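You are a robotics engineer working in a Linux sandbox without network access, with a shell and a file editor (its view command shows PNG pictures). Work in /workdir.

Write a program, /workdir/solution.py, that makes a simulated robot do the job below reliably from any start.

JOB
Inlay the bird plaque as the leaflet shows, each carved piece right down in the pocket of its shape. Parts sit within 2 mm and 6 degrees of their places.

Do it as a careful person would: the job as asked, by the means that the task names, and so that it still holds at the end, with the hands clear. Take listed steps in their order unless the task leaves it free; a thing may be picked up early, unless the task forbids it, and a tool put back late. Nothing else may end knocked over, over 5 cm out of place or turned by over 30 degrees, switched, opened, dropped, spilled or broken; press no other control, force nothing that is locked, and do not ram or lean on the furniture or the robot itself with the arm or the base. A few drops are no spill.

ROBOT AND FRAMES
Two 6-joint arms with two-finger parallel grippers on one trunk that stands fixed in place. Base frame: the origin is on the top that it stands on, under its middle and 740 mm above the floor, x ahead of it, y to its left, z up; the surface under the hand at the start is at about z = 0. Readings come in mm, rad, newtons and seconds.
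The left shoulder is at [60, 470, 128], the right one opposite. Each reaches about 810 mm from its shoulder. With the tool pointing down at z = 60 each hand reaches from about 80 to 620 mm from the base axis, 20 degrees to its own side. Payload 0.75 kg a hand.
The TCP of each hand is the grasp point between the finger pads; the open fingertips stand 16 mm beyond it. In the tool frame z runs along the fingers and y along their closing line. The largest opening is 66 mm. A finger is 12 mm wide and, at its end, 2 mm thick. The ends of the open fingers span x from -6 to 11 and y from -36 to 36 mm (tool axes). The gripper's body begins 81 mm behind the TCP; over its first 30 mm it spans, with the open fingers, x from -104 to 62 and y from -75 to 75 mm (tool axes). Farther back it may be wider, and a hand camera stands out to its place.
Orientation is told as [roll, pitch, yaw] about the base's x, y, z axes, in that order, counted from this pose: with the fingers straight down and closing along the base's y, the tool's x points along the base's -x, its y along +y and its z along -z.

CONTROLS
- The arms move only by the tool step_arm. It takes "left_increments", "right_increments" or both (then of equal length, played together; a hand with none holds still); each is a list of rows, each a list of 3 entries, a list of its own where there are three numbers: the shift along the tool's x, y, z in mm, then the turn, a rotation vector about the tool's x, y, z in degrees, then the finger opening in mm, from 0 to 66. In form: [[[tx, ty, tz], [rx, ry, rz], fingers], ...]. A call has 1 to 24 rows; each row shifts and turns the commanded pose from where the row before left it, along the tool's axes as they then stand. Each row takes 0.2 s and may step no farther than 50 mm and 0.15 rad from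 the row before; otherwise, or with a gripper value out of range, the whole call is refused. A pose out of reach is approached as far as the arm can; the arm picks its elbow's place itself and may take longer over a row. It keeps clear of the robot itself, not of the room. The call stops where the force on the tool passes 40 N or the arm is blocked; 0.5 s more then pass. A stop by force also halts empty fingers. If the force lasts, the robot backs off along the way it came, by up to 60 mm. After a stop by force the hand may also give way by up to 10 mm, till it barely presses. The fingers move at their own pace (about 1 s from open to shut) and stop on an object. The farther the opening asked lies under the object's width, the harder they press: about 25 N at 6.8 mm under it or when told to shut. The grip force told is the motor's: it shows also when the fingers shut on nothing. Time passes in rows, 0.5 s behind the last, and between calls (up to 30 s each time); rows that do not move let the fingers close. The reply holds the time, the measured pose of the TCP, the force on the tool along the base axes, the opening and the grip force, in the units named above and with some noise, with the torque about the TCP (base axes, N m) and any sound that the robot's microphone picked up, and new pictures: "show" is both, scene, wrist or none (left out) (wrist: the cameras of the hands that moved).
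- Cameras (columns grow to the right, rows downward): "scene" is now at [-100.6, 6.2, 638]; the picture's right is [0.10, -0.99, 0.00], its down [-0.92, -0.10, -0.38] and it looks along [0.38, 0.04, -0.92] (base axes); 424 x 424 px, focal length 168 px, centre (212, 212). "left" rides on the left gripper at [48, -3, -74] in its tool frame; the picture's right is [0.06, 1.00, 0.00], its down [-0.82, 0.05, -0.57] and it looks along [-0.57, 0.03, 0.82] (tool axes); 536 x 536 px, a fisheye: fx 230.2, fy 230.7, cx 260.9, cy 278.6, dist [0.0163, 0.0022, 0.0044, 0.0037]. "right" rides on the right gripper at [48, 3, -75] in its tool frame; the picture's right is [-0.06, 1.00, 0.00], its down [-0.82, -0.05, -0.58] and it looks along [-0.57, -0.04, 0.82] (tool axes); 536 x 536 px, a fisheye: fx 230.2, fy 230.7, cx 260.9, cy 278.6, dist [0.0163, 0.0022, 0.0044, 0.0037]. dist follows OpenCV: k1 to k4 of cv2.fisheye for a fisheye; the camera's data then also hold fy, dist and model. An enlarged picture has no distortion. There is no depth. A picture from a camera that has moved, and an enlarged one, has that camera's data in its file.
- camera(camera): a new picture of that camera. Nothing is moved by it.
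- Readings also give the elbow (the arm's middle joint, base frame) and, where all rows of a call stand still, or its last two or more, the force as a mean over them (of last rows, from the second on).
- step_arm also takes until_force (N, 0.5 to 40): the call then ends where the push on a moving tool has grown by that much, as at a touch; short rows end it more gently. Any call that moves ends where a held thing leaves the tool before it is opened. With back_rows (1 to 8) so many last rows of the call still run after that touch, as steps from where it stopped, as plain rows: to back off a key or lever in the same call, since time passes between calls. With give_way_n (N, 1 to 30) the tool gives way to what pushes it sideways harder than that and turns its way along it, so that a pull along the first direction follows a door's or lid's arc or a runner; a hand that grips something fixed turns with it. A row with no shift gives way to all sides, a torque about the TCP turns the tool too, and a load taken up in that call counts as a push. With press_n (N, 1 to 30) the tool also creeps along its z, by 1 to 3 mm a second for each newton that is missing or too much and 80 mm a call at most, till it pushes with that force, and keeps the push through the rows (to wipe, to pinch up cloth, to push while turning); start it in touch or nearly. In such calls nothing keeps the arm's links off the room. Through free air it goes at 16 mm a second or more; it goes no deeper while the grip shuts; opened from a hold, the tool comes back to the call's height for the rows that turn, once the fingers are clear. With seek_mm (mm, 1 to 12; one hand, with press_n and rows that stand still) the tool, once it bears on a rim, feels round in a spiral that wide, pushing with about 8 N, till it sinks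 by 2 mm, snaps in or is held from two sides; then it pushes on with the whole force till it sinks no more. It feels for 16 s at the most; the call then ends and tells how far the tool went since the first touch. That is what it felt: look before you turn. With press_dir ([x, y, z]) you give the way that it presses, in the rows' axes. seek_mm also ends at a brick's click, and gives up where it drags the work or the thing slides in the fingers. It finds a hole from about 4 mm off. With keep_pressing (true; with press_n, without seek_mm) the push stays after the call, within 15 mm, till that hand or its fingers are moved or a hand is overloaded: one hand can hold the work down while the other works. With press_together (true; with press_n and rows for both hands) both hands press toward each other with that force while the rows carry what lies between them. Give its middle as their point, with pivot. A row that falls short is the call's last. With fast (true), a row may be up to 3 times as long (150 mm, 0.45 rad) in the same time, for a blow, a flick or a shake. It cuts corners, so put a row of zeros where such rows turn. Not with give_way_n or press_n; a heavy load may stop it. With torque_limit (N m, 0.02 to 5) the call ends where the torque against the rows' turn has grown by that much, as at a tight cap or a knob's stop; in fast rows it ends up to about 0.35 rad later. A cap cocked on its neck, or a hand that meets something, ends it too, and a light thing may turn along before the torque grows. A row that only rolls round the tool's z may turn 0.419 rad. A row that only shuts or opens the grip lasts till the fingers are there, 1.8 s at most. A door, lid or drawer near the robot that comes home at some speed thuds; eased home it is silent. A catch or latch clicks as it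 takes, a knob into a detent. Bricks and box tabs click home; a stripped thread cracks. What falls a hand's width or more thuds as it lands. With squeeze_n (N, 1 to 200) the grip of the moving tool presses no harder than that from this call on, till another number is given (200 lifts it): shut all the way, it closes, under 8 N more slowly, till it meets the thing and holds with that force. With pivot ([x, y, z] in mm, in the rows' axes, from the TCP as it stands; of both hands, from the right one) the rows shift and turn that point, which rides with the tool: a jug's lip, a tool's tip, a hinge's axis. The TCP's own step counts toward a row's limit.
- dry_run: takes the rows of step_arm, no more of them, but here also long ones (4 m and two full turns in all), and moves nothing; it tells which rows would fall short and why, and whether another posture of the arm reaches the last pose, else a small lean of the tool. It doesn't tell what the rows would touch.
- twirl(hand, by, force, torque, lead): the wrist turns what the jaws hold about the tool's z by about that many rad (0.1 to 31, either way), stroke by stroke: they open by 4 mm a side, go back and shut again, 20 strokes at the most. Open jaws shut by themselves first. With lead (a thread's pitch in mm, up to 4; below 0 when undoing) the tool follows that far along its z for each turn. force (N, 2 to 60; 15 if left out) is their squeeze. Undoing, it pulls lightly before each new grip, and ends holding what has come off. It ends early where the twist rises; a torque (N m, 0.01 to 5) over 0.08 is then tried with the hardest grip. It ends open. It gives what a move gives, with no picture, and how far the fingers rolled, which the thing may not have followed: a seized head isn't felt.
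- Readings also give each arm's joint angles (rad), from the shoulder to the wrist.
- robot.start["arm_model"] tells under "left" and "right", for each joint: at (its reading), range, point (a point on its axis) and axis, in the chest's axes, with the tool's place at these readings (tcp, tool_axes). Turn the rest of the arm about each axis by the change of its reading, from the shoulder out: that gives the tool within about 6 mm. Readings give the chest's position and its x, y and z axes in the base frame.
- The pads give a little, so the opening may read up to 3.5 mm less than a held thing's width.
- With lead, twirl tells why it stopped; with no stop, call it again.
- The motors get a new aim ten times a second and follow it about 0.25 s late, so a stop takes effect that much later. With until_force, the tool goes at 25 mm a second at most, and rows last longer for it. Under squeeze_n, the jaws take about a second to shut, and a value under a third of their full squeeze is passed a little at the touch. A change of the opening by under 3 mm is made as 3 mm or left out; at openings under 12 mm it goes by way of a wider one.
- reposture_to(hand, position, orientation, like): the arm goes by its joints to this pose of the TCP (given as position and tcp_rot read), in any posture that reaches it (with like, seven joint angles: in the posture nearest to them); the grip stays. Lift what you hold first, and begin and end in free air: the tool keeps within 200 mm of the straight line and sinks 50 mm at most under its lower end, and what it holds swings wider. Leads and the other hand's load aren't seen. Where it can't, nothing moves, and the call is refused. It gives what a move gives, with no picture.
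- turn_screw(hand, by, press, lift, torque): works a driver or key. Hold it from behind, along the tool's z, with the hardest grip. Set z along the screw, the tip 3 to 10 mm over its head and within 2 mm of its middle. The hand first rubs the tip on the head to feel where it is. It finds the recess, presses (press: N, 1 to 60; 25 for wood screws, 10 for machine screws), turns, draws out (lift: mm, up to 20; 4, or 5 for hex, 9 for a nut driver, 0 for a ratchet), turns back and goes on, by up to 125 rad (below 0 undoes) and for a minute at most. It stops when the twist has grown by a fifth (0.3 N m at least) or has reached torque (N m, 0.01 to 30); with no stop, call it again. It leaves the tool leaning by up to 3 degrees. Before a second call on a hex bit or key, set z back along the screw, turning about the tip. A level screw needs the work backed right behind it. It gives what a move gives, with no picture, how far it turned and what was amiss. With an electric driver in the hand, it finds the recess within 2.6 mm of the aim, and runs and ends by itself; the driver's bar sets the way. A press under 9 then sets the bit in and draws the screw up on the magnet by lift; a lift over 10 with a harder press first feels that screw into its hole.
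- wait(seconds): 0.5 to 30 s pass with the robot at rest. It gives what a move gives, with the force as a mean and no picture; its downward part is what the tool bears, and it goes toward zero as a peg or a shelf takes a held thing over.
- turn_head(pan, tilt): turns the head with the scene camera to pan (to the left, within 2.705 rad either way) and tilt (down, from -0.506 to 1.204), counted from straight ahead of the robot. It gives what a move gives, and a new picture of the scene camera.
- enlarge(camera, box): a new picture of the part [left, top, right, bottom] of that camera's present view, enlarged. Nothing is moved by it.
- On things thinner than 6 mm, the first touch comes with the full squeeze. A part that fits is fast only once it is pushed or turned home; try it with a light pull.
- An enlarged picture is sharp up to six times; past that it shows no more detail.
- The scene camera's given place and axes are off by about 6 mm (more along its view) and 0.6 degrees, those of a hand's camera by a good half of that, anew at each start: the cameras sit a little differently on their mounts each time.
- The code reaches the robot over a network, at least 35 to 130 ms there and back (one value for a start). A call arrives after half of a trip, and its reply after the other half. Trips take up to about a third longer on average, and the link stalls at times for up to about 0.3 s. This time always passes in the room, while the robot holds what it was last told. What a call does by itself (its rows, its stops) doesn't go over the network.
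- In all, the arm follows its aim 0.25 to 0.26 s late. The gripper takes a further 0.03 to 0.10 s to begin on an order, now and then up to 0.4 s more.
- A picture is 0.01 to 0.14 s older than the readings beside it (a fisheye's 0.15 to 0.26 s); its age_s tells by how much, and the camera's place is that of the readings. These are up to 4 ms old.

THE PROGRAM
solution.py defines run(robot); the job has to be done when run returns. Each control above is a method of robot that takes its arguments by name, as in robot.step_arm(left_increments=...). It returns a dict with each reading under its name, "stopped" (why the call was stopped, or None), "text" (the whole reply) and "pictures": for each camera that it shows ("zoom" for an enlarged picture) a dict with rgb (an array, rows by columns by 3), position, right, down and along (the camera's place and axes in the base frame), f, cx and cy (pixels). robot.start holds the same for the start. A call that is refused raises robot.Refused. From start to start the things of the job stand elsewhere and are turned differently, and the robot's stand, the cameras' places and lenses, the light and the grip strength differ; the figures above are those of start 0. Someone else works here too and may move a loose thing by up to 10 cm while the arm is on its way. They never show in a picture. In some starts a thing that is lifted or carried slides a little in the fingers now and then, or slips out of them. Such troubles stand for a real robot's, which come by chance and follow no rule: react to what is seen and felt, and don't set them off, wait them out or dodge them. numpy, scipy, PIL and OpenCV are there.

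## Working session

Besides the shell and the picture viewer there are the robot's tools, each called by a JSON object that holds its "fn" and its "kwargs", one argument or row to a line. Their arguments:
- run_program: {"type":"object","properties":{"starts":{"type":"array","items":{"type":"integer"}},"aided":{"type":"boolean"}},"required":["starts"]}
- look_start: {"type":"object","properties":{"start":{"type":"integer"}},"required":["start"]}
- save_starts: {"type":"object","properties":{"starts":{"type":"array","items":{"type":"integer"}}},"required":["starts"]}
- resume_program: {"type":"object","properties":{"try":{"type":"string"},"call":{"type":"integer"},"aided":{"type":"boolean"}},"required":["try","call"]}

Start 0 reads:
clock: 0.0
left_position: [329.0, 128.4, 262.3]
left_tcp_rot: [0.017, 0.014, -0.005]
left_contact_force: [-0.6, 0.1, 0.4]
left_torque: [0.02, 0.0, 0.01]
left_gripper_width: 66.0
left_grip_force: 0.0
left_joint angles: [0.904, 0.305, 0.0, 1.044, 0.002, 1.815, 0.897]
left_elbow: [150.8, 354.1, 396.0]
right_position: [310.4, -168.6, 259.0]
right_tcp_rot: [-0.014, 0.012, 0.007]
right_contact_force: [0.1, 0.6, 0.0]
right_torque: [0.0, -0.03, 0.01]
right_gripper_width: 66.0
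right_grip_force: 0.1
right_joint angles: [0.878, 0.131, 0.0, 1.302, 0.0, 1.728, 0.871]
right_elbow: [122.9, -394.1, 418.0]
chest position: [0.0, 0.0, 127.9]
chest axes: [[1.0, 0.0004, 0.0], [-0.0004, 1.0, 0.0], [0.0, 0.0, 1.0]]
head pan, tilt: [0.103, 1.178]
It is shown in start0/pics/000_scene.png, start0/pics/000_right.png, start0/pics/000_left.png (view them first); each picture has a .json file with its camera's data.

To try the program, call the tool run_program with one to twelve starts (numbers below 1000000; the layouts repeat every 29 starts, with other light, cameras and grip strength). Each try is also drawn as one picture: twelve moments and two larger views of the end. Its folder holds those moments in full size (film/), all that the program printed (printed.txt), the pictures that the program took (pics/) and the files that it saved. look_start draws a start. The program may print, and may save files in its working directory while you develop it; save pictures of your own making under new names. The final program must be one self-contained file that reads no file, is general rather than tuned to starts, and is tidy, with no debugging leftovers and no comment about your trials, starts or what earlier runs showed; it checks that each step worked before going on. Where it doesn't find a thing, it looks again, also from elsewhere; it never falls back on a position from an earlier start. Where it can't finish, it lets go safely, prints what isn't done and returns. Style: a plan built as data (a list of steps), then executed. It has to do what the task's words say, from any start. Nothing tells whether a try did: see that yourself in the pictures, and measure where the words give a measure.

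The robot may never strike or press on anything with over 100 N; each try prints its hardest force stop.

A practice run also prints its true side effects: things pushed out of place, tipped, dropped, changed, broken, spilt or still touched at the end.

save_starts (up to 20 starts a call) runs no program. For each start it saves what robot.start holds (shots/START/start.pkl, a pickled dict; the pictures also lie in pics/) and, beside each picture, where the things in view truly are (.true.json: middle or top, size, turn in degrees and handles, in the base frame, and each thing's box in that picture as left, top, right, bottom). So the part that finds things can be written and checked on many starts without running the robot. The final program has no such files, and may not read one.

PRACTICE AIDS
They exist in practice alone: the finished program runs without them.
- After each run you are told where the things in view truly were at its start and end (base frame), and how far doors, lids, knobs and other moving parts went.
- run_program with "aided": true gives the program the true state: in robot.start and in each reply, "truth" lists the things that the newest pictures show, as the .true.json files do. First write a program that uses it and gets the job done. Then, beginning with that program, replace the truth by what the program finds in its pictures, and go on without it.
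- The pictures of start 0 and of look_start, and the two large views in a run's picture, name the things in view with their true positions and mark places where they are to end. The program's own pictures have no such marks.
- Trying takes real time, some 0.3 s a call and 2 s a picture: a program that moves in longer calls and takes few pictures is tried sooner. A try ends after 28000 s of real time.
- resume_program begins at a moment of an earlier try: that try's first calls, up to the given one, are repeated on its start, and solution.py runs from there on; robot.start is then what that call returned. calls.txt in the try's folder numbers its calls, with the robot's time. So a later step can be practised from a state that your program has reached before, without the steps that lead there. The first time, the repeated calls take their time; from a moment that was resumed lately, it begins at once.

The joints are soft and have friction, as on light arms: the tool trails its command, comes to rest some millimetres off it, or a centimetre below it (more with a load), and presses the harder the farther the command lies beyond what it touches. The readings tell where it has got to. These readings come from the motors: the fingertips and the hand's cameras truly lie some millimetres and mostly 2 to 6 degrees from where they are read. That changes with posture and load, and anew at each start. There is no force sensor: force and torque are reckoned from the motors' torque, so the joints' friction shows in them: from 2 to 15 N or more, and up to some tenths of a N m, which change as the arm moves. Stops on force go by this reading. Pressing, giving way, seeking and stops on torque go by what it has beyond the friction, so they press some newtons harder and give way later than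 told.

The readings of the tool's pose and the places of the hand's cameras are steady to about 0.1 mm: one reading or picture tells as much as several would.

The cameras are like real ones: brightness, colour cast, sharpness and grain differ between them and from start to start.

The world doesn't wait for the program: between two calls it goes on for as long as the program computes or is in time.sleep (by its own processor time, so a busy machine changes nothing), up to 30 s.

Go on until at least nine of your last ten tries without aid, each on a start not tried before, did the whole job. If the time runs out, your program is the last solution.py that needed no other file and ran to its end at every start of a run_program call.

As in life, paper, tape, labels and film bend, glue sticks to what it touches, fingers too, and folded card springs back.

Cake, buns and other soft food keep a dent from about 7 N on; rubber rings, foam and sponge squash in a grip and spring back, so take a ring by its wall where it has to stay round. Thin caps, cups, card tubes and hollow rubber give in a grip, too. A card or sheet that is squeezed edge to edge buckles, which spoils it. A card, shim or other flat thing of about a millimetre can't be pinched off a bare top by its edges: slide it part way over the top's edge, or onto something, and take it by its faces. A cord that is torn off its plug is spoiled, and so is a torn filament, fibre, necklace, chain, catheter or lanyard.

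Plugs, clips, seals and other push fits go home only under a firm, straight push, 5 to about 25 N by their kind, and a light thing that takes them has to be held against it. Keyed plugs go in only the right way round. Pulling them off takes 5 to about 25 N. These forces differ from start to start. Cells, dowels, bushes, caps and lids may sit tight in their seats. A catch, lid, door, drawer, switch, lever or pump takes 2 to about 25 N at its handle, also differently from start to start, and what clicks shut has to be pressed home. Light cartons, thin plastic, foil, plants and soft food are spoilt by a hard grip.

```bash
cd /workdir; ls -laR . | head -50; for f in start0/pics/*.json; do echo $f; cat $f; echo; done; nproc; free -g; python3 -c "import cv2, scipy, numpy; print(cv2.__version__, scipy.__version__, numpy.__version__)"; python3 --version; pip list 2>/dev/null
```

```text
.:
total 16
drwxr-xr-x  4 agent agent 4096 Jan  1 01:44 .
drwxr-xr-x 22 root  root  4096 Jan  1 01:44 ..
drwxr-xr-x  2 agent agent 4096 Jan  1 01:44 pics
drwxr-xr-x  3 agent agent 4096 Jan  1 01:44 start0

./pics:
total 8
drwxr-xr-x 2 agent agent 4096 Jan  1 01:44 .
drwxr-xr-x 4 agent agent 4096 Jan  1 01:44 ..

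./start0:
total 12
drwxr-xr-x 3 agent agent 4096 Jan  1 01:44 .
drwxr-xr-x 4 agent agent 4096 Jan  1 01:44 ..
drwxr-xr-x 2 agent agent 4096 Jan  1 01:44 pics

./start0/pics:
total 972
drwxr-xr-x 2 agent agent   4096 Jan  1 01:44 .
drwxr-xr-x 3 agent agent   4096 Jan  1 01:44 ..
-rw-r--r-- 1 agent agent    269 Jan  1  1970 000_left.json
-rw-r--r-- 1 agent agent 376307 Jan  1  1970 000_left.png
-rw-r--r-- 1 agent agent    271 Jan  1  1970 000_right.json
-rw-r--r-- 1 agent agent 332433 Jan  1  1970 000_right.png
-rw-r--r-- 1 agent agent    193 Jan  1  1970 000_scene.json
-rw-r--r-- 1 agent agent 259107 Jan  1  1970 000_scene.png
start0/pics/000_left.json
{"position": [281.2, 124.6, 337.1], "right": [-0.0533, 0.9984, 0.019], "down": [0.8251, 0.0333, 0.5639], "along": [0.5624, 0.0458, -0.8256], "f": 230.2, "cx": 260.9, "cy": 278.6, "fy": 230.7, "dist": [0.0163, 0.0022, 0.0044, 0.0037], "model": "fisheye", "age_s": 0.232}
start0/pics/000_right.json
{"position": [263.0, -163.5, 334.4], "right": [0.0536, 0.9985, -0.015], "down": [0.8237, -0.0358, 0.566], "along": [0.5645, -0.0427, -0.8243], "f": 230.2, "cx": 260.9, "cy": 278.6, "fy": 230.7, "dist": [0.0163, 0.0022, 0.0044, 0.0037], "model": "fisheye", "age_s": 0.173}
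start0/pics/000_scene.json
{"position": [-100.6, 6.2, 638.0], "right": [0.1039, -0.9946, 0.0], "down": [-0.9189, -0.096, -0.3827], "along": [0.3807, 0.0398, -0.9239], "f": 168.2, "cx": 212.0, "cy": 212.0, "age_s": 0.054}
2
               total        used        free      shared  buff/cache   available
Mem:               3           0           3           0           0           3
Swap:              0           0           0
4.12.0 1.16.1 2.3.5
Python 3.13.15
```

View /workdir/start0/pics/000_scene.png

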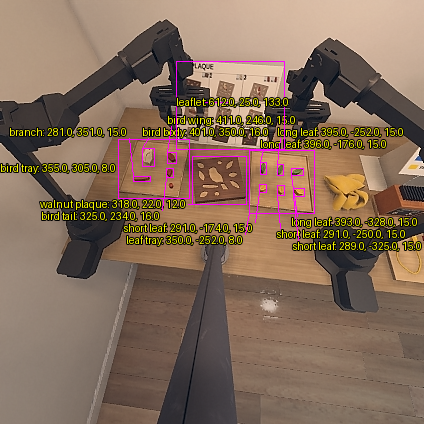

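View /workdir/start0/pics/000_right.png

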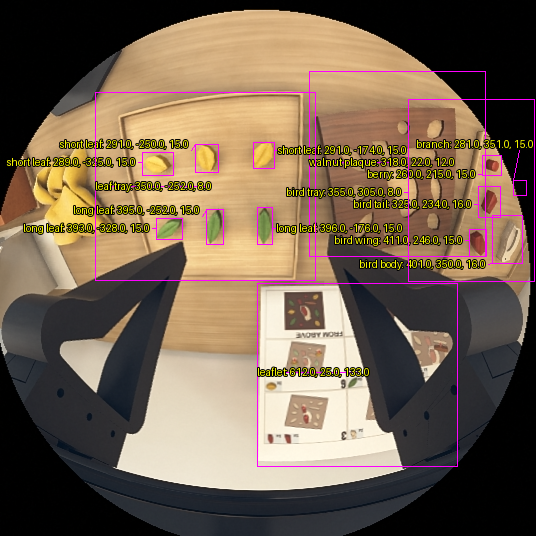

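View /workdir/start0/pics/000_left.png

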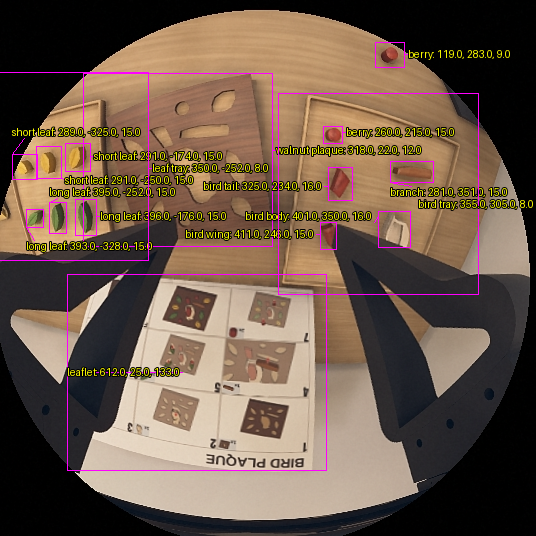

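{"fn": "save_starts", "kwargs": {
  "starts": [0,1,2,3,4,5,6,7,8,9,10,11,12,13,14]
}}

```text
shots/0: start.pkl, pics/000_scene.true.json, pics/000_right.true.json, pics/000_left.true.json
shots/1: start.pkl, pics/000_scene.true.json, pics/000_right.true.json, pics/000_left.true.json
shots/2: start.pkl, pics/000_scene.true.json, pics/000_right.true.json, pics/000_left.true.json
shots/3: start.pkl, pics/000_scene.true.json, pics/000_right.true.json, pics/000_left.true.json
shots/4: start.pkl, pics/000_scene.true.json, pics/000_right.true.json, pics/000_left.true.json
shots/5: start.pkl, pics/000_scene.true.json, pics/000_right.true.json, pics/000_left.true.json
shots/6: start.pkl, pics/000_scene.true.json, pics/000_right.true.json, pics/000_left.true.json
shots/7: start.pkl, pics/000_scene.true.json, pics/000_right.true.json, pics/000_left.true.json
shots/8: start.pkl, pics/000_scene.true.json, pics/000_right.true.json, pics/000_left.true.json
shots/9: start.pkl, pics/000_scene.true.json, pics/000_right.true.json, pics/000_left.true.json
shots/10: start.pkl, pics/000_scene.true.json, pics/000_right.true.json, pics/000_left.true.json
shots/11: start.pkl, pics/000_scene.true.json, pics/000_right.true.json, pics/000_left.true.json
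shots/12: start.pkl, pics/000_scene.true.json, pics/000_right.true.json, pics/000_left.true.json
shots/13: start.pkl, pics/000_scene.true.json, pics/000_right.true.json, pics/000_left.true.json
shots/14: start.pkl, pics/000_scene.true.json, pics/000_right.true.json, pics/000_left.true.json
```

{"fn": "look_start", "kwargs": {
  "start": 1
}}

```text
clock: 0.0
left_position: [332.6, 117.3, 215.8]
left_tcp_rot: [0.016, 0.01, -0.003]
left_contact_force: [0.8, 0.2, 0.0]
left_torque: [-0.03, 0.0, -0.01]
left_gripper_width: 66.1
left_grip_force: 0.1
left_joint angles: [0.913, 0.318, 0.0, 1.182, 0.0, 1.662, 0.908]
left_elbow: [152.0, 351.0, 394.0]
right_position: [329.0, -124.7, 216.0]
right_tcp_rot: [-0.015, 0.01, 0.009]
right_contact_force: [-0.4, 0.3, -0.6]
right_torque: [0.01, 0.01, -0.03]
right_gripper_width: 66.1
right_grip_force: 0.1
right_joint angles: [0.909, 0.286, 0.0, 1.229, 0.0, 1.646, 0.899]
right_elbow: [146.9, -358.1, 399.0]
chest position: [0.0, -0.2, 128.1]
chest axes: [[1.0, 0.0004, 0.0], [-0.0004, 1.0, 0.0], [0.0, 0.0, 1.0]]
head pan, tilt: [-0.002, 1.002]
pictures: runs/002_start1/pics/000_scene.png, runs/002_start1/pics/000_right.png, runs/002_start1/pics/000_left.png
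```

```bash
cd /workdir; ls -R shots/0 runs; for f in shots/0/pics/*.true.json; do echo $f; cat $f; echo; done; python3 -c "
import pickle
d=pickle.load(open('shots/0/start.pkl','rb'))
for k,v in d.items():
    if k=='pictures':
        for c,p in v.items(): print(c,{kk:(vv if kk!='rgb' else vv.shape) for kk,vv in p.items()})
    else: print(k,':',v)
"
```

```text
runs:
002_start1

runs/002_start1:
pics

runs/002_start1/pics:
000_left.json
000_left.png
000_right.json
000_right.png
000_scene.json
000_scene.png

shots/0:
pics
start.pkl

shots/0/pics:
000_left.json
000_left.png
000_left.true.json
000_right.json
000_right.png
000_right.true.json
000_scene.json
000_scene.png
000_scene.true.json
shots/0/pics/000_left.true.json
{"time_s": 0.0, "things": [{"name": "walnut plaque", "centre": [318.0, 22.0, 12.0], "size": [210.0, 210.0, 24.0], "yaw": -77.0, "tilt": 0, "foot_top_z": [0.0, 24.0], "box": [83, 73, 272, 246]}, {"name": "bird body", "centre": [401.0, 350.0, 16.0], "size": [58.0, 86.0, 20.0], "yaw": -102.0, "tilt": 0, "foot_top_z": [6.0, 26.0], "box": [378, 211, 410, 247]}, {"name": "bird wing", "centre": [411.0, 246.0, 15.0], "size": [31.0, 51.0, 18.0], "yaw": -65.0, "tilt": 0, "foot_top_z": [6.0, 25.0], "box": [320, 222, 336, 249]}, {"name": "bird tail", "centre": [325.0, 234.0, 16.0], "size": [29.0, 30.0, 20.0], "yaw": -125.0, "tilt": 0, "foot_top_z": [6.0, 26.0], "box": [328, 167, 352, 200]}, {"name": "branch", "centre": [281.0, 351.0, 15.0], "size": [66.0, 15.0, 18.0], "yaw": -80.0, "tilt": 0, "foot_top_z": [6.0, 24.0], "box": [390, 161, 433, 182]}, {"name": "long leaf", "centre": [396.0, -176.0, 15.0], "size": [21.0, 55.0, 18.0], "yaw": -91.0, "tilt": 0, "foot_top_z": [6.0, 25.0], "box": [75, 199, 96, 235]}, {"name": "long leaf", "centre": [395.0, -252.0, 15.0], "size":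 [21.0, 55.0, 18.0], "yaw": -106.0, "tilt": 0, "foot_top_z": [6.0, 25.0], "box": [49, 202, 66, 233]}, {"name": "long leaf", "centre": [393.0, -328.0, 15.0], "size": [21.0, 55.0, 18.0], "yaw": -151.0, "tilt": 0, "foot_top_z": [6.0, 25.0], "box": [26, 209, 43, 227]}, {"name": "short leaf", "centre": [291.0, -174.0, 15.0], "size": [25.0, 38.0, 18.0], "yaw": -121.0, "tilt": 0, "foot_top_z": [6.0, 25.0], "box": [65, 143, 90, 171]}, {"name": "short leaf", "centre": [291.0, -250.0, 15.0], "size": [25.0, 38.0, 18.0], "yaw": -81.0, "tilt": 0, "foot_top_z": [6.0, 25.0], "box": [36, 146, 61, 178]}, {"name": "short leaf", "centre": [289.0, -325.0, 15.0], "size": [25.0, 38.0, 18.0], "yaw": -26.0, "tilt": 0, "foot_top_z": [6.0, 25.0], "box": [12, 154, 37, 179]}, {"name": "berry", "centre": [119.0, 283.0, 9.0], "size": [18.0, 18.0, 18.0], "yaw": -159.0, "tilt": 0, "foot_top_z": [0.0, 19.0], "box": [375, 42, 404, 67]}, {"name": "berry", "centre": [260.0, 215.0, 15.0], "size": [18.0, 18.0, 18.0], "yaw": -90.0, "tilt": 0, "foot_top_z": [6.0, 25.0], "box": [323, 126, 342, 143]}, {"name": "leaf tray", "centre": [350.0, -252.0, 8.0], "size": [260.0, 290.0, 15.0], "yaw": -91.0, "tilt": 0, "foot_top_z": [0.0, 15.0], "box": [-11, 72, 148, 260]}, {"name": "bird tray", "centre": [355.0, 305.0, 8.0], "size": [260.0, 290.0, 15.0], "yaw": -90.0, "tilt": 0, "foot_top_z": [0.0, 15.0], "box": [278, 93, 478, 294]}, {"name": "leaflet", "centre": [612.0, 25.0, 133.0], "size": [420.0, 193.0, 265.0], "yaw": -90.0, "tilt": 0, "foot_top_z": [0.0, 265.0], "box": [67, 274, 326, 470]}]}
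shots/0/pics/000_right.true.json
{"time_s": 0.0, "things": [{"name": "walnut plaque", "centre": [318.0, 22.0, 12.0], "size": [210.0, 210.0, 24.0], "yaw": -77.0, "tilt": 0, "foot_top_z": [0.0, 24.0], "box": [309, 71, 485, 256]}, {"name": "bird body", "centre": [401.0, 350.0, 16.0], "size": [58.0, 86.0, 20.0], "yaw": -102.0, "tilt": 0, "foot_top_z": [6.0, 26.0], "box": [492, 215, 522, 263]}, {"name": "bird wing", "centre": [411.0, 246.0, 15.0], "size": [31.0, 51.0, 18.0], "yaw": -65.0, "tilt": 0, "foot_top_z": [6.0, 25.0], "box": [469, 229, 486, 256]}, {"name": "bird tail", "centre": [325.0, 234.0, 16.0], "size": [29.0, 30.0, 20.0], "yaw": -125.0, "tilt": 0, "foot_top_z": [6.0, 26.0], "box": [478, 186, 500, 217]}, {"name": "branch", "centre": [281.0, 351.0, 15.0], "size": [66.0, 15.0, 18.0], "yaw": -80.0, "tilt": 0, "foot_top_z": [6.0, 24.0], "box": [513, 180, 526, 195]}, {"name": "long leaf", "centre": [396.0, -176.0, 15.0], "size": [21.0, 55.0, 18.0], "yaw": -91.0, "tilt": 0, "foot_top_z": [6.0, 25.0], "box": [257, 207, 272, 244]}, {"name": "long leaf", "centre": [395.0, -252.0, 15.0], "size": [21.0, 55.0, 18.0], "yaw": -106.0, "tilt": 0, "foot_top_z": [6.0, 25.0], "box": [206, 209, 223, 244]}, {"name": "long leaf", "centre": [393.0, -328.0, 15.0], "size": [21.0, 55.0, 18.0], "yaw": -151.0, "tilt": 0, "foot_top_z": [6.0, 25.0], "box": [156, 218, 182, 239]}, {"name": "short leaf", "centre": [291.0, -174.0, 15.0], "size": [25.0, 38.0, 18.0], "yaw": -121.0, "tilt": 0, "foot_top_z": [6.0, 25.0], "box": [253, 142, 274, 168]}, {"name": "short leaf", "centre": [291.0, -250.0, 15.0], "size": [25.0, 38.0, 18.0], "yaw": -81.0, "tilt": 0, "foot_top_z": [6.0, 25.0], "box": [195, 144, 218, 172]}, {"name": "short leaf", "centre": [289.0, -325.0, 15.0], "size": [25.0, 38.0, 18.0], "yaw":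 -26.0, "tilt": 0, "foot_top_z": [6.0, 25.0], "box": [142, 152, 173, 175]}, {"name": "berry", "centre": [119.0, 283.0, 9.0], "size": [18.0, 18.0, 18.0], "yaw": -159.0, "tilt": 0, "foot_top_z": [0.0, 19.0]}, {"name": "berry", "centre": [260.0, 215.0, 15.0], "size": [18.0, 18.0, 18.0], "yaw": -90.0, "tilt": 0, "foot_top_z": [6.0, 25.0], "box": [482, 155, 501, 175]}, {"name": "leaf tray", "centre": [350.0, -252.0, 8.0], "size": [260.0, 290.0, 15.0], "yaw": -91.0, "tilt": 0, "foot_top_z": [0.0, 15.0], "box": [95, 92, 315, 280]}, {"name": "bird tray", "centre": [355.0, 305.0, 8.0], "size": [260.0, 290.0, 15.0], "yaw": -90.0, "tilt": 0, "foot_top_z": [0.0, 15.0], "box": [408, 99, 534, 281]}, {"name": "leaflet", "centre": [612.0, 25.0, 133.0], "size": [420.0, 193.0, 265.0], "yaw": -90.0, "tilt": 0, "foot_top_z": [0.0, 265.0], "box": [257, 283, 457, 466]}]}
shots/0/pics/000_scene.true.json
{"time_s": 0.0, "things": [{"name": "walnut plaque", "centre": [318.0, 22.0, 12.0], "size": [210.0, 210.0, 24.0], "yaw": -77.0, "tilt": 0, "foot_top_z": [0.0, 24.0], "box": [192, 156, 246, 204]}, {"name": "bird body", "centre": [401.0, 350.0, 16.0], "size": [58.0, 86.0, 20.0], "yaw": -102.0, "tilt": 0, "foot_top_z": [6.0, 26.0], "box": [142, 148, 154, 166]}, {"name": "bird wing", "centre": [411.0, 246.0, 15.0], "size": [31.0, 51.0, 18.0], "yaw": -65.0, "tilt": 0, "foot_top_z": [6.0, 25.0], "box": [167, 152, 176, 163]}, {"name": "bird tail", "centre": [325.0, 234.0, 16.0], "size": [29.0, 30.0, 20.0], "yaw": -125.0, "tilt": 0, "foot_top_z": [6.0, 26.0], "box": [166, 168, 173, 177]}, {"name": "branch", "centre": [281.0, 351.0, 15.0], "size": [66.0, 15.0, 18.0], "yaw": -80.0, "tilt": 0, "foot_top_z": [6.0, 24.0], "box": [133, 176, 150, 181]}, {"name": "long leaf", "centre": [396.0, -176.0, 15.0],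 "size": [21.0, 55.0, 18.0], "yaw": -91.0, "tilt": 0, "foot_top_z": [6.0, 25.0], "box": [260, 162, 266, 174]}, {"name": "long leaf", "centre": [395.0, -252.0, 15.0], "size": [21.0, 55.0, 18.0], "yaw": -106.0, "tilt": 0, "foot_top_z": [6.0, 25.0], "box": [277, 164, 283, 175]}, {"name": "long leaf", "centre": [393.0, -328.0, 15.0], "size": [21.0, 55.0, 18.0], "yaw": -151.0, "tilt": 0, "foot_top_z": [6.0, 25.0], "box": [291, 168, 303, 175]}, {"name": "short leaf", "centre": [291.0, -174.0, 15.0], "size": [25.0, 38.0, 18.0], "yaw": -121.0, "tilt": 0, "foot_top_z": [6.0, 25.0], "box": [259, 184, 266, 192]}, {"name": "short leaf", "centre": [291.0, -250.0, 15.0], "size": [25.0, 38.0, 18.0], "yaw": -81.0, "tilt": 0, "foot_top_z": [6.0, 25.0], "box": [277, 185, 284, 195]}, {"name": "short leaf", "centre": [289.0, -325.0, 15.0], "size": [25.0, 38.0, 18.0], "yaw": -26.0, "tilt": 0, "foot_top_z": [6.0, 25.0], "box": [293, 188, 304, 196]}, {"name": "berry", "centre": [119.0, 283.0, 9.0], "size": [18.0, 18.0, 18.0], "yaw": -159.0, "tilt": 0, "foot_top_z": [0.0, 19.0]}, {"name": "berry", "centre": [260.0, 215.0, 15.0], "size": [18.0, 18.0, 18.0], "yaw": -90.0, "tilt": 0, "foot_top_z": [6.0, 25.0]}, {"name": "leaf tray", "centre": [350.0, -252.0, 8.0], "size": [260.0, 290.0, 15.0], "yaw": -91.0, "tilt": 0, "foot_top_z": [0.0, 15.0], "box": [249, 150, 314, 213]}, {"name": "bird tray", "centre": [355.0, 305.0, 8.0], "size": [260.0, 290.0, 15.0], "yaw": -90.0, "tilt": 0, "foot_top_z": [0.0, 15.0], "box": [118, 139, 189, 198]}, {"name": "leaflet", "centre": [612.0, 25.0, 133.0], "size": [420.0, 193.0, 265.0], "yaw": -90.0, "tilt": 0, "foot_top_z": [0.0, 265.0], "box": [176, 61, 284, 149]}]}
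stopped : None
text : clock: 0.0
left_position: [329.0, 128.4, 262.3]
left_tcp_rot: [0.017, 0.014, -0.005]
left_contact_force: [-0.6, 0.1, 0.4]
left_torque: [0.02, 0.0, 0.01]
left_gripper_width: 66.0
left_grip_force: 0.0
left_joint angles: [0.904, 0.305, 0.0, 1.044, 0.002, 1.815, 0.897]
left_elbow: [150.8, 354.1, 396.0]
right_position: [310.4, -168.6, 259.0]
right_tcp_rot: [-0.014, 0.012, 0.007]
right_contact_force: [0.1, 0.6, 0.0]
right_torque: [0.0, -0.03, 0.01]
right_gripper_width: 66.0
right_grip_force: 0.1
right_joint angles: [0.878, 0.131, 0.0, 1.302, 0.0, 1.728, 0.871]
right_elbow: [122.9, -394.1, 418.0]
chest position: [0.0, 0.0, 127.9]
chest axes: [[1.0, 0.0004, 0.0], [-0.0004, 1.0, 0.0], [0.0, 0.0, 1.0]]
head pan, tilt: [0.103, 1.178]
clock : 0.0
left_position : [329.0, 128.4, 262.3]
left_tcp_rot : [0.017, 0.014, -0.005]
left_contact_force : [-0.6, 0.1, 0.4]
left_torque : [0.02, 0.0, 0.01]
left_gripper_width : 66.0
left_grip_force : 0.0
left_joint angles : [0.904, 0.305, 0.0, 1.044, 0.002, 1.815, 0.897]
left_elbow : [150.8, 354.1, 396.0]
right_position : [310.4, -168.6, 259.0]
right_tcp_rot : [-0.014, 0.012, 0.007]
right_contact_force : [0.1, 0.6, 0.0]
right_torque : [0.0, -0.03, 0.01]
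right_gripper_width : 66.0
right_grip_force : 0.1
right_joint angles : [0.878, 0.131, 0.0, 1.302, 0.0, 1.728, 0.871]
right_elbow : [122.9, -394.1, 418.0]
chest position : [0.0, 0.0, 127.9]
chest axes : [[1.0, 0.0004, 0.0], [-0.0004, 1.0, 0.0], [0.0, 0.0, 1.0]]
head pan, tilt : [0.103, 1.178]
scene {'position': array([-100.6,    6.2,  638. ]), 'right': array([ 0.1039, -0.9946,  0.    ]), 'down': array([-0.9189, -0.096 , -0.3827]), 'along': array([ 0.3807,  0.0398, -0.9239]), 'f': 168.2, 'cx': 212.0, 'cy': 212.0, 'age_s': 0.054, 'rgb': (424, 424, 3)}
right {'position': array([ 263. , -163.5,  334.4]), 'right': array([ 0.0536,  0.9985, -0.015 ]), 'down': array([ 0.8237, -0.0358,  0.566 ]), 'along': array([ 0.5645, -0.0427, -0.8243]), 'f': 230.2, 'cx': 260.9, 'cy': 278.6, 'fy': 230.7, 'dist': array([0.0163, 0.0022, 0.0044, 0.0037]), 'model': 'fisheye', 'age_s': 0.173, 'rgb': (536, 536, 3)}
left {'position': array([281.2, 124.6, 337.1]), 'right': array([-0.0533,  0.9984,  0.019 ]), 'down': array([0.8251, 0.0333, 0.5639]), 'along': array([ 0.5624,  0.0458, -0.8256]), 'f': 230.2, 'cx': 260.9, 'cy': 278.6, 'fy': 230.7, 'dist': array([0.0163, 0.0022, 0.0044, 0.0037]), 'model': 'fisheye', 'age_s': 0.232, 'rgb': (536, 536, 3)}
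arm_model : {'left': {'at': [0.90391, 0.30596, 0.0, 1.04406, 0.00122, 1.81514, 0.89745], 'range': [[-3.05433, 3.05433], [-1.81514, 1.22173], [0.0, 0.0], [0.03491, 3.10669], [-3.05433, 3.05433], [-1.8326, 2.19911], [-3.05433, 3.05433]], 'point': [[60.0, 470.0, -48.0], [60.0, 470.0, 0.0], [60.0, 470.0, 0.0], [151.0, 354.4, 268.2], [271.7, 201.0, 312.0], [332.1, 124.4, 333.9], [330.4, 126.2, 229.2]], 'axis': [[0.0, 0.0, -1.0], [0.7858, 0.6185, 0.0], [0.0, 0.0, 0.0], [0.7858, 0.6185, 0.0], [-0.6035, 0.7667, -0.219], [0.7859, 0.6183, -0.0011], [0.0155, -0.0179, 0.9997]], 'slides': [False, False, False, False, False, False, False], 'tcp': [329.0, 127.9, 134.2], 'tool_axes': [[-0.9999, 0.0058, 0.0148], [0.0061, 0.9998, 0.0178], [-0.0147, 0.0179, -0.9997]]}, 'right': {'at': [0.87773, 0.13142, 0.0, 1.30236, 0.00052, 1.72753, 0.87057], 'range': [[-3.05433, 3.05433], [-1.81514, 1.22173], [0.0, 0.0], [0.03491, 3.10669], [-3.05433, 3.05433], [-1.8326, 2.19911], [-3.05433, 3.05433]], 'point': [[60.0, -470.0, -48.0], [60.0, -470.0, 0.0], [60.0, -470.0, 0.0], [122.8, -394.4, 289.7], [249.4, -242.0, 317.0], [312.7, -165.8, 330.7], [311.4, -167.3, 225.9]], 'axis': [[0.0, 0.0, 1.0], [-0.7692, 0.639, 0.0], [0.0, 0.0, 0.0], [-0.7692, 0.639, 0.0], [0.633, 0.762, 0.1367], [-0.7693, 0.6389, 0.0005], [-0.0128, -0.0147, -0.9998]], 'slides': [False, False, False, False, False, False, False], 'tcp': [310.2, -168.7, 131.0], 'tool_axes': [[-0.9999, -0.0062, 0.0121], [-0.0064, 0.9999, -0.0146], [-0.012, -0.0147, -0.9998]]}}
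```

{"fn": "save_starts", "kwargs": {
  "starts": [15,16,17,18,19,20,21,22,23,24,25,26,27,28]
}}

```text
shots/15: start.pkl, pics/000_scene.true.json, pics/000_right.true.json, pics/000_left.true.json
shots/16: start.pkl, pics/000_scene.true.json, pics/000_right.true.json, pics/000_left.true.json
shots/17: start.pkl, pics/000_scene.true.json, pics/000_right.true.json, pics/000_left.true.json
shots/18: start.pkl, pics/000_scene.true.json, pics/000_right.true.json, pics/000_left.true.json
shots/19: start.pkl, pics/000_scene.true.json, pics/000_right.true.json, pics/000_left.true.json
shots/20: start.pkl, pics/000_scene.true.json, pics/000_right.true.json, pics/000_left.true.json
shots/21: start.pkl, pics/000_scene.true.json, pics/000_right.true.json, pics/000_left.true.json
shots/22: start.pkl, pics/000_scene.true.json, pics/000_right.true.json, pics/000_left.true.json
shots/23: start.pkl, pics/000_scene.true.json, pics/000_right.true.json, pics/000_left.true.json
shots/24: start.pkl, pics/000_scene.true.json, pics/000_right.true.json, pics/000_left.true.json
shots/25: start.pkl, pics/000_scene.true.json, pics/000_right.true.json, pics/000_left.true.json
shots/26: start.pkl, pics/000_scene.true.json, pics/000_right.true.json, pics/000_left.true.json
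shots/27: start.pkl, pics/000_scene.true.json, pics/000_right.true.json, pics/000_left.true.json
shots/28: start.pkl, pics/000_scene.true.json, pics/000_right.true.json, pics/000_left.true.json
```

```bash
cd /workdir; cat > dev_list.py <<'E'
import json,glob,pickle
for s in range(29):
    T={}
    for c in ['scene','left','right']:
        for t in json.load(open(f'shots/{s}/pics/000_{c}.true.json'))['things']:
            T[(t['name'],tuple(t['centre']))]=t
    d=pickle.load(open(f'shots/{s}/start.pkl','rb'))
    print('---',s,d['left_position'],d['right_position'],d['head pan, tilt'])
    print('; '.join(f"{t['name']} {[int(x) for x in t['centre']]} {int(t['yaw'])}"+(f" tilt{t['tilt']}" if t['tilt'] else '') for t in T.values()))
E
python3 dev_list.py
python3 -c "
import cv2,numpy as np
ims=[cv2.imread(f'shots/{s}/pics/000_scene.png') for s in range(12)]
cv2.imwrite('pics/m_scene.png',np.vstack([np.hstack(ims[i*4:i*4+4]) for i in range(3)]))
ims=[cv2.imread(f'shots/{s}/pics/000_left.png') for s in range(6)]
cv2.imwrite('pics/m_left.png',np.vstack([np.hstack(ims[i*3:i*3+3]) for i in range(2)]))
"
```

```text
--- 0 [329.0, 128.4, 262.3] [310.4, -168.6, 259.0] [0.103, 1.178]
walnut plaque [318, 22, 12] -77; bird body [401, 350, 16] -102; bird wing [411, 246, 15] -65; bird tail [325, 234, 16] -125; branch [281, 351, 15] -80; long leaf [396, -176, 15] -91; long leaf [395, -252, 15] -106; long leaf [393, -328, 15] -151; short leaf [291, -174, 15] -121; short leaf [291, -250, 15] -81; short leaf [289, -325, 15] -26; berry [119, 283, 9] -159; berry [260, 215, 15] -90; leaf tray [350, -252, 8] -91; bird tray [355, 305, 8] -90; leaflet [612, 25, 133] -90
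--- 1 [332.6, 117.3, 215.8] [329.0, -124.7, 216.0] [-0.002, 1.002]
walnut plaque [359, 4, 12] -80; bird body [401, 350, 16] -102; bird wing [411, 246, 15] -65; bird tail [325, 234, 16] -125; branch [281, 351, 15] -80; long leaf [401, -187, 15] -90; long leaf [400, -263, 15] -105; long leaf [400, -340, 15] -150; short leaf [296, -188, 15] -120; short leaf [296, -263, 15] -80; short leaf [296, -338, 15] -25; berry [84, 250, 9] -85; berry [260, 215, 15] -90; leaf tray [355, -265, 8] -90; bird tray [355, 305, 8] -90; leaflet [600, 20, 133] -90
--- 2 [329.1, 126.3, 215.8] [312.5, -164.5, 273.4] [0.045, 1.145]
walnut plaque [351, 16, 12] -74; bird body [401, 350, 16] -102; bird wing [411, 246, 15] -65; bird tail [325, 234, 16] -125; branch [281, 351, 15] -80; long leaf [401, -187, 15] -90; long leaf [400, -263, 15] -105; long leaf [400, -340, 15] -150; short leaf [296, -188, 15] -120; short leaf [296, -263, 15] -80; short leaf [296, -338, 15] -25; berry [160, 355, 9] 99; berry [260, 215, 15] -90; bird tray [355, 305, 8] -90; leaf tray [355, -265, 8] -90; leaflet [600, 20, 133] -90
--- 3 [330.2, 124.3, 216.5] [315.9, -157.4, 217.6] [0.04, 1.035]
walnut plaque [350, 6, 12] 86; bird body [401, 350, 16] -102; bird wing [411, 245, 15] -65; bird tail [325, 234, 16] -125; branch [282, 351, 15] -80; long leaf [401, -187, 15] -90; long leaf [400, -264, 15] -105; long leaf [400, -340, 15] -150; short leaf [296, -188, 15] -120; short leaf [296, -263, 15] -80; short leaf [296, -338, 15] -25; berry [127, 275, 9] -151; berry [260, 215, 15] -90; leaf tray [355, -265, 8] -90; bird tray [355, 305, 8] -90; leaflet [609, 37, 133] -90
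--- 4 [335.0, 109.8, 214.7] [320.3, -146.8, 215.4] [0.042, 1.084]
walnut plaque [361, -4, 12] -94; bird body [401, 350, 16] -102; bird wing [411, 246, 15] -65; bird tail [325, 234, 16] -125; branch [281, 351, 15] -80; long leaf [396, -194, 15] -92; long leaf [393, -270, 15] -107; long leaf [390, -346, 15] -152; short leaf [291, -191, 15] -122; short leaf [289, -266, 15] -82; short leaf [286, -341, 15] -27; berry [138, 303, 9] -37; berry [260, 215, 15] -90; leaf tray [348, -270, 8] -92; bird tray [355, 305, 8] -90; leaflet [615, 48, 133] -89
--- 5 [331.6, 118.5, 215.3] [331.3, -117.4, 215.1] [0.017, 0.885]
walnut plaque [363, 9, 12] -83; bird body [401, 350, 16] -102; bird wing [411, 246, 15] -65; bird tail [325, 234, 16] -125; branch [281, 351, 15] -80; long leaf [401, -187, 15] -90; long leaf [400, -263, 15] -105; long leaf [400, -340, 15] -150; short leaf [296, -188, 15] -120; short leaf [296, -263, 15] -80; short leaf [296, -338, 15] -25; berry [251, 257, 15] -61; berry [260, 215, 15] -90; leaf tray [355, -265, 8] -90; bird tray [355, 305, 8] -90; leaflet [616, 43, 133] -89
--- 6 [335.0, 113.6, 263.4] [309.1, -171.0, 263.2] [0.063, 0.899]
walnut plaque [313, 35, 12] -82; bird body [401, 350, 16] -102; bird wing [411, 246, 15] -65; bird tail [325, 234, 16] -125; branch [281, 351, 15] -80; long leaf [401, -187, 15] -90; long leaf [400, -263, 15] -105; long leaf [400, -340, 15] -150; short leaf [296, -188, 15] -120; short leaf [296, -263, 15] -80; short leaf [296, -338, 15] -25; berry [188, 335, 9] 67; berry [260, 215, 15] -90; leaf tray [355, -265, 8] -90; bird tray [355, 305, 8] -90; leaflet [606, 27, 133] -91
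--- 7 [331.4, 119.4, 214.7] [334.2, -108.4, 215.2] [0.021, 1.023]
walnut plaque [364, 37, 12] -91; bird body [397, 355, 16] -101; bird wing [409, 251, 15] -64; bird tail [323, 238, 16] -124; branch [278, 354, 15] -79; long leaf [401, -187, 15] -90; long leaf [400, -263, 15] -105; long leaf [400, -340, 15] -150; short leaf [296, -188, 15] -120; short leaf [296, -263, 15] -80; short leaf [296, -338, 15] -25; berry [221, 325, 15] -103; berry [258, 218, 15] -89; leaf tray [355, -265, 8] -90; bird tray [352, 310, 8] -89; leaflet [615, 59, 133] -88
--- 8 [325.0, 137.6, 216.8] [326.5, -131.2, 216.8] [-0.031, 1.005]
walnut plaque [347, 35, 12] 173; bird body [401, 350, 16] -102; bird wing [411, 245, 15] -65; bird tail [325, 234, 16] -125; branch [282, 351, 15] -80; long leaf [401, -187, 15] -90; long leaf [400, -264, 15] -105; long leaf [400, -340, 15] -150; short leaf [296, -188, 15] -120; short leaf [296, -263, 15] -80; short leaf [296, -338, 15] -25; berry [227, 351, 15] 4; berry [260, 215, 15] -90; leaf tray [355, -265, 8] -90; bird tray [355, 305, 8] -90; leaflet [617, 32, 133] -91
--- 9 [317.8, 153.7, 245.4] [332.4, -115.9, 215.5] [0.044, 0.969]
walnut plaque [361, 44, 12] -91; bird body [401, 350, 16] -102; bird wing [411, 246, 15] -65; bird tail [325, 234, 16] -125; branch [281, 351, 15] -80; long leaf [401, -187, 15] -90; long leaf [400, -263, 15] -105; long leaf [400, -340, 15] -150; short leaf [296, -188, 15] -120; short leaf [296, -263, 15] -80; short leaf [296, -338, 15] -25; berry [197, 276, 9] -160; berry [260, 215, 15] -90; leaf tray [355, -265, 8] -90; bird tray [355, 305, 8] -90; leaflet [612, -8, 133] -90
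--- 10 [336.0, 107.4, 215.6] [329.5, -123.8, 217.0] [0.042, 1.098]
walnut plaque [295, 16, 12] 23; bird body [401, 350, 16] -102; bird wing [411, 246, 15] -65; bird tail [325, 234, 16] -125; branch [281, 351, 15] -80; long leaf [401, -187, 15] -90; long leaf [400, -263, 15] -105; long leaf [400, -340, 15] -150; short leaf [296, -188, 15] -120; short leaf [296, -263, 15] -80; short leaf [296, -338, 15] -25; berry [237, 352, 15] 146; berry [260, 215, 15] -90; leaf tray [355, -265, 8] -90; bird tray [355, 305, 8] -90; leaflet [607, 29, 133] -91
--- 11 [335.8, 106.9, 216.5] [331.1, -121.1, 256.8] [-0.003, 1.201]
walnut plaque [281, 27, 12] -95; bird body [401, 350, 16] -102; bird wing [411, 245, 15] -65; bird tail [325, 234, 16] -125; branch [282, 351, 15] -80; long leaf [401, -187, 15] -90; long leaf [400, -264, 15] -105; long leaf [400, -340, 15] -150; short leaf [296, -188, 15] -120; short leaf [296, -263, 15] -80; short leaf [296, -338, 15] -25; berry [161, 271, 9] -16; berry [260, 215, 15] -90; bird tray [355, 305, 8] -90; leaf tray [355, -265, 8] -90; leaflet [612, 13, 133] -93
--- 12 [322.6, 142.8, 215.8] [317.8, -153.4, 270.3] [0.028, 1.147]
walnut plaque [348, 20, 12] -86; bird body [401, 350, 16] -102; bird wing [411, 246, 15] -65; bird tail [325, 234, 16] -125; branch [281, 351, 15] -80; long leaf [401, -187, 15] -90; long leaf [400, -263, 15] -105; long leaf [400, -340, 15] -150; short leaf [296, -188, 15] -120; short leaf [296, -263, 15] -80; short leaf [296, -338, 15] -25; berry [225, 327, 15] -112; berry [260, 215, 15] -90; bird tray [355, 305, 8] -90; leaf tray [355, -265, 8] -90; leaflet [607, 28, 133] -91
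--- 13 [337.2, 103.3, 215.4] [366.2, -200.2, 217.5] [0.04, 1.098]
walnut plaque [353, 20, 12] -169; bird body [401, 350, 16] -102; bird wing [411, 246, 15] -65; bird tail [325, 234, 16] -125; branch [281, 351, 15] -80; long leaf [401, -187, 15] -90; long leaf [400, -263, 15] -105; long leaf [400, -340, 15] -150; short leaf [296, -188, 15] -120; short leaf [296, -263, 15] -80; short leaf [296, -338, 15] -25; berry [257, 289, 15] -105; berry [260, 215, 15] -90; leaf tray [355, -265, 8] -90; bird tray [355, 305, 8] -90; leaflet [607, 13, 133] -92
--- 14 [332.4, 120.4, 238.7] [333.8, -109.8, 215.7] [0.019, 1.044]
walnut plaque [350, 32, 12] -81; bird body [401, 350, 16] -102; bird wing [411, 245, 15] -65; bird tail [325, 234, 16] -125; branch [282, 351, 15] -80; long leaf [401, -187, 15] -90; long leaf [400, -264, 15] -105; long leaf [400, -340, 15] -150; short leaf [296, -188, 15] -120; short leaf [296, -263, 15] -80; short leaf [296, -338, 15] -25; berry [243, 372, 15] 41; berry [260, 215, 15] -90; leaf tray [355, -265, 8] -90; bird tray [355, 305, 8] -90; leaflet [620, -8, 133] -91
--- 15 [369.2, 194.4, 217.0] [263.6, -115.1, 216.9] [0.026, 0.918]
walnut plaque [342, 24, 12] -20; bird body [401, 350, 16] -102; bird wing [411, 245, 15] -65; bird tail [325, 234, 16] -125; branch [282, 351, 15] -80; long leaf [395, -187, 15] -91; long leaf [393, -263, 15] -106; long leaf [391, -339, 15] -151; short leaf [290, -185, 15] -121; short leaf [289, -260, 15] -81; short leaf [287, -335, 15] -26; berry [156, 253, 9] -19; berry [260, 215, 15] -90; bird tray [355, 305, 8] -90; leaf tray [348, -263, 8] -91; leaflet [612, 68, 133] -92
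--- 16 [315.6, 161.0, 281.8] [317.4, -153.0, 217.0] [-0.054, 0.857]
walnut plaque [350, 14, 12] -84; bird body [401, 350, 16] -102; bird wing [411, 245, 15] -65; bird tail [325, 234, 16] -125; branch [282, 351, 15] -80; long leaf [401, -187, 15] -90; long leaf [400, -264, 15] -105; long leaf [400, -340, 15] -150; short leaf [296, -188, 15] -120; short leaf [296, -263, 15] -80; short leaf [296, -338, 15] -25; berry [157, 258, 9] 99; berry [260, 215, 15] -90; leaf tray [355, -265, 8] -90; bird tray [355, 305, 8] -90; leaflet [612, -15, 133] -89
--- 17 [369.9, 193.9, 216.7] [334.0, -111.1, 216.4] [0.061, 1.14]
walnut plaque [328, 16, 12] 177; bird body [401, 350, 16] -102; bird wing [411, 246, 15] -65; bird tail [325, 234, 16] -125; branch [281, 351, 15] -80; long leaf [400, -176, 15] -90; long leaf [400, -252, 15] -105; long leaf [399, -329, 15] -150; short leaf [295, -176, 15] -120; short leaf [295, -252, 15] -80; short leaf [295, -327, 15] -25; berry [235, 309, 15] 150; berry [260, 215, 15] -90; bird tray [355, 305, 8] -90; leaf tray [354, -254, 8] -90; leaflet [609, 22, 133] -92
--- 18 [320.0, 150.2, 248.5] [318.7, -150.0, 215.9] [0.042, 0.895]
walnut plaque [320, 11, 12] -82; bird body [401, 350, 16] -102; bird wing [411, 246, 15] -65; bird tail [325, 234, 16] -125; branch [281, 351, 15] -80; long leaf [401, -187, 15] -90; long leaf [400, -263, 15] -105; long leaf [400, -340, 15] -150; short leaf [296, -188, 15] -120; short leaf [296, -263, 15] -80; short leaf [296, -338, 15] -25; berry [166, 258, 9] -23; berry [260, 215, 15] -90; leaf tray [355, -265, 8] -90; bird tray [355, 305, 8] -90; leaflet [613, 20, 133] -90
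--- 19 [371.3, 191.1, 217.1] [341.9, -80.2, 215.3] [0.112, 0.836]
walnut plaque [330, 74, 12] 16; bird body [401, 400, 16] -102; bird wing [411, 296, 15] -65; bird tail [325, 284, 16] -125; branch [281, 401, 15] -80; long leaf [401, -137, 15] -90; long leaf [400, -213, 15] -105; long leaf [400, -290, 15] -150; short leaf [296, -138, 15] -120; short leaf [296, -213, 15] -80; short leaf [296, -288, 15] -25; berry [254, 331, 15] 38; berry [260, 265, 15] -90; leaf tray [355, -215, 8] -90; bird tray [355, 355, 8] -90; leaflet [620, 45, 133] -89
--- 20 [337.6, 101.2, 214.8] [327.7, -129.1, 235.8] [0.002, 1.051]
walnut plaque [334, 25, 12] -77; bird body [401, 350, 16] -102; bird wing [411, 246, 15] -65; bird tail [325, 234, 16] -125; branch [281, 351, 15] -80; long leaf [401, -187, 15] -90; long leaf [400, -263, 15] -105; long leaf [400, -340, 15] -150; short leaf [296, -188, 15] -120; short leaf [296, -263, 15] -80; short leaf [296, -338, 15] -25; berry [145, 263, 9] 70; berry [260, 215, 15] -90; leaf tray [355, -265, 8] -90; bird tray [355, 305, 8] -90; leaflet [610, 25, 133] -93
--- 21 [322.0, 146.0, 240.4] [316.0, -156.9, 217.0] [0.066, 0.962]
walnut plaque [293, 30, 12] -107; bird body [401, 350, 16] -102; bird wing [411, 245, 15] -65; bird tail [325, 234, 16] -125; branch [282, 351, 15] -80; long leaf [401, -187, 15] -90; long leaf [400, -264, 15] -105; long leaf [400, -340, 15] -150; short leaf [296, -188, 15] -120; short leaf [296, -263, 15] -80; short leaf [296, -338, 15] -25; berry [225, 382, 15] -90; berry [260, 215, 15] -90; leaf tray [355, -265, 8] -90; bird tray [355, 305, 8] -90; leaflet [616, 26, 133] -90
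--- 22 [327.8, 130.7, 216.7] [328.7, -125.6, 216.5] [0.061, 1.173]
walnut plaque [263, 29, 12] -168; bird body [401, 350, 16] -102; bird wing [411, 245, 15] -65; bird tail [325, 234, 16] -125; branch [282, 351, 15] -80; long leaf [401, -187, 15] -90; long leaf [400, -264, 15] -105; long leaf [400, -340, 15] -150; short leaf [296, -188, 15] -120; short leaf [296, -263, 15] -80; short leaf [296, -338, 15] -25; berry [119, 252, 9] 137; berry [260, 215, 15] -90; leaf tray [355, -265, 8] -90; bird tray [355, 305, 8] -90; leaflet [610, 75, 133] -92
--- 23 [330.3, 125.9, 248.8] [316.8, -154.6, 217.1] [0.079, 0.96]
walnut plaque [258, 36, 12] -82; bird body [401, 350, 16] -102; bird wing [411, 245, 15] -65; bird tail [325, 234, 16] -125; branch [282, 351, 15] -80; long leaf [399, -185, 15] -90; long leaf [399, -262, 15] -105; long leaf [399, -338, 15] -150; short leaf [294, -186, 15] -120; short leaf [295, -262, 15] -80; short leaf [295, -337, 15] -25; berry [240, 364, 15] 68; berry [260, 215, 15] -90; leaf tray [354, -263, 8] -90; bird tray [355, 305, 8] -90; leaflet [610, 0, 133] -92
--- 24 [322.8, 142.6, 216.5] [325.8, -134.8, 270.1] [0.072, 0.812]
walnut plaque [359, 13, 12] -14; bird body [401, 350, 16] -102; bird wing [411, 246, 15] -65; bird tail [325, 234, 16] -125; branch [281, 351, 15] -80; long leaf [401, -187, 15] -90; long leaf [400, -263, 15] -105; long leaf [400, -340, 15] -150; short leaf [296, -188, 15] -120; short leaf [296, -263, 15] -80; short leaf [296, -338, 15] -25; berry [235, 366, 15] -179; berry [260, 215, 15] -90; bird tray [355, 305, 8] -90; leaf tray [355, -265, 8] -90; leaflet [614, 13, 133] -91
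--- 25 [324.8, 138.8, 217.0] [326.5, -131.4, 216.5] [0.035, 0.993]
walnut plaque [346, 9, 12] -177; bird body [401, 350, 16] -102; bird wing [411, 245, 15] -65; bird tail [325, 234, 16] -125; branch [282, 351, 15] -80; long leaf [401, -187, 15] -90; long leaf [400, -264, 15] -105; long leaf [400, -340, 15] -150; short leaf [296, -188, 15] -120; short leaf [296, -263, 15] -80; short leaf [296, -338, 15] -25; berry [236, 349, 15] 87; berry [260, 215, 15] -90; leaf tray [355, -265, 8] -90; bird tray [355, 305, 8] -90; leaflet [616, 0, 133] -91
--- 26 [324.9, 138.8, 241.4] [318.0, -151.0, 216.1] [0.054, 0.963]
walnut plaque [342, 22, 12] -105; bird body [401, 350, 16] -102; bird wing [411, 246, 15] -65; bird tail [325, 234, 16] -125; branch [281, 351, 15] -80; long leaf [401, -187, 15] -90; long leaf [400, -263, 15] -105; long leaf [400, -340, 15] -150; short leaf [296, -188, 15] -120; short leaf [296, -263, 15] -80; short leaf [296, -338, 15] -25; berry [163, 293, 9] 69; berry [260, 215, 15] -90; leaf tray [355, -265, 8] -90; bird tray [355, 305, 8] -90; leaflet [609, 27, 133] -91
--- 27 [285.5, 209.9, 309.6] [277.7, -74.1, 268.6] [0.131, 0.784]
walnut plaque [365, 65, 12] -99; bird body [401, 400, 16] -102; bird wing [411, 296, 15] -65; bird tail [325, 284, 16] -125; branch [281, 401, 15] -80; long leaf [393, -125, 15] -89; long leaf [394, -201, 15] -104; long leaf [394, -277, 15] -149; short leaf [288, -127, 15] -119; short leaf [289, -202, 15] -79; short leaf [290, -277, 15] -24; berry [233, 364, 15] 12; berry [260, 265, 15] -90; leaf tray [348, -203, 8] -89; bird tray [355, 355, 8] -90; leaflet [607, 85, 133] -90
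--- 28 [329.5, 126.8, 216.5] [317.4, -152.7, 216.8] [0.059, 0.862]
walnut plaque [343, 24, 12] -95; bird body [401, 350, 16] -102; bird wing [411, 246, 15] -65; bird tail [325, 234, 16] -125; branch [281, 351, 15] -80; long leaf [401, -187, 15] -90; long leaf [400, -263, 15] -105; long leaf [400, -340, 15] -150; short leaf [296, -188, 15] -120; short leaf [296, -263, 15] -80; short leaf [296, -338, 15] -25; berry [225, 380, 15] -144; berry [260, 215, 15] -90; leaf tray [355, -265, 8] -90; bird tray [355, 305, 8] -90; leaflet [618, 17, 133] -91
```

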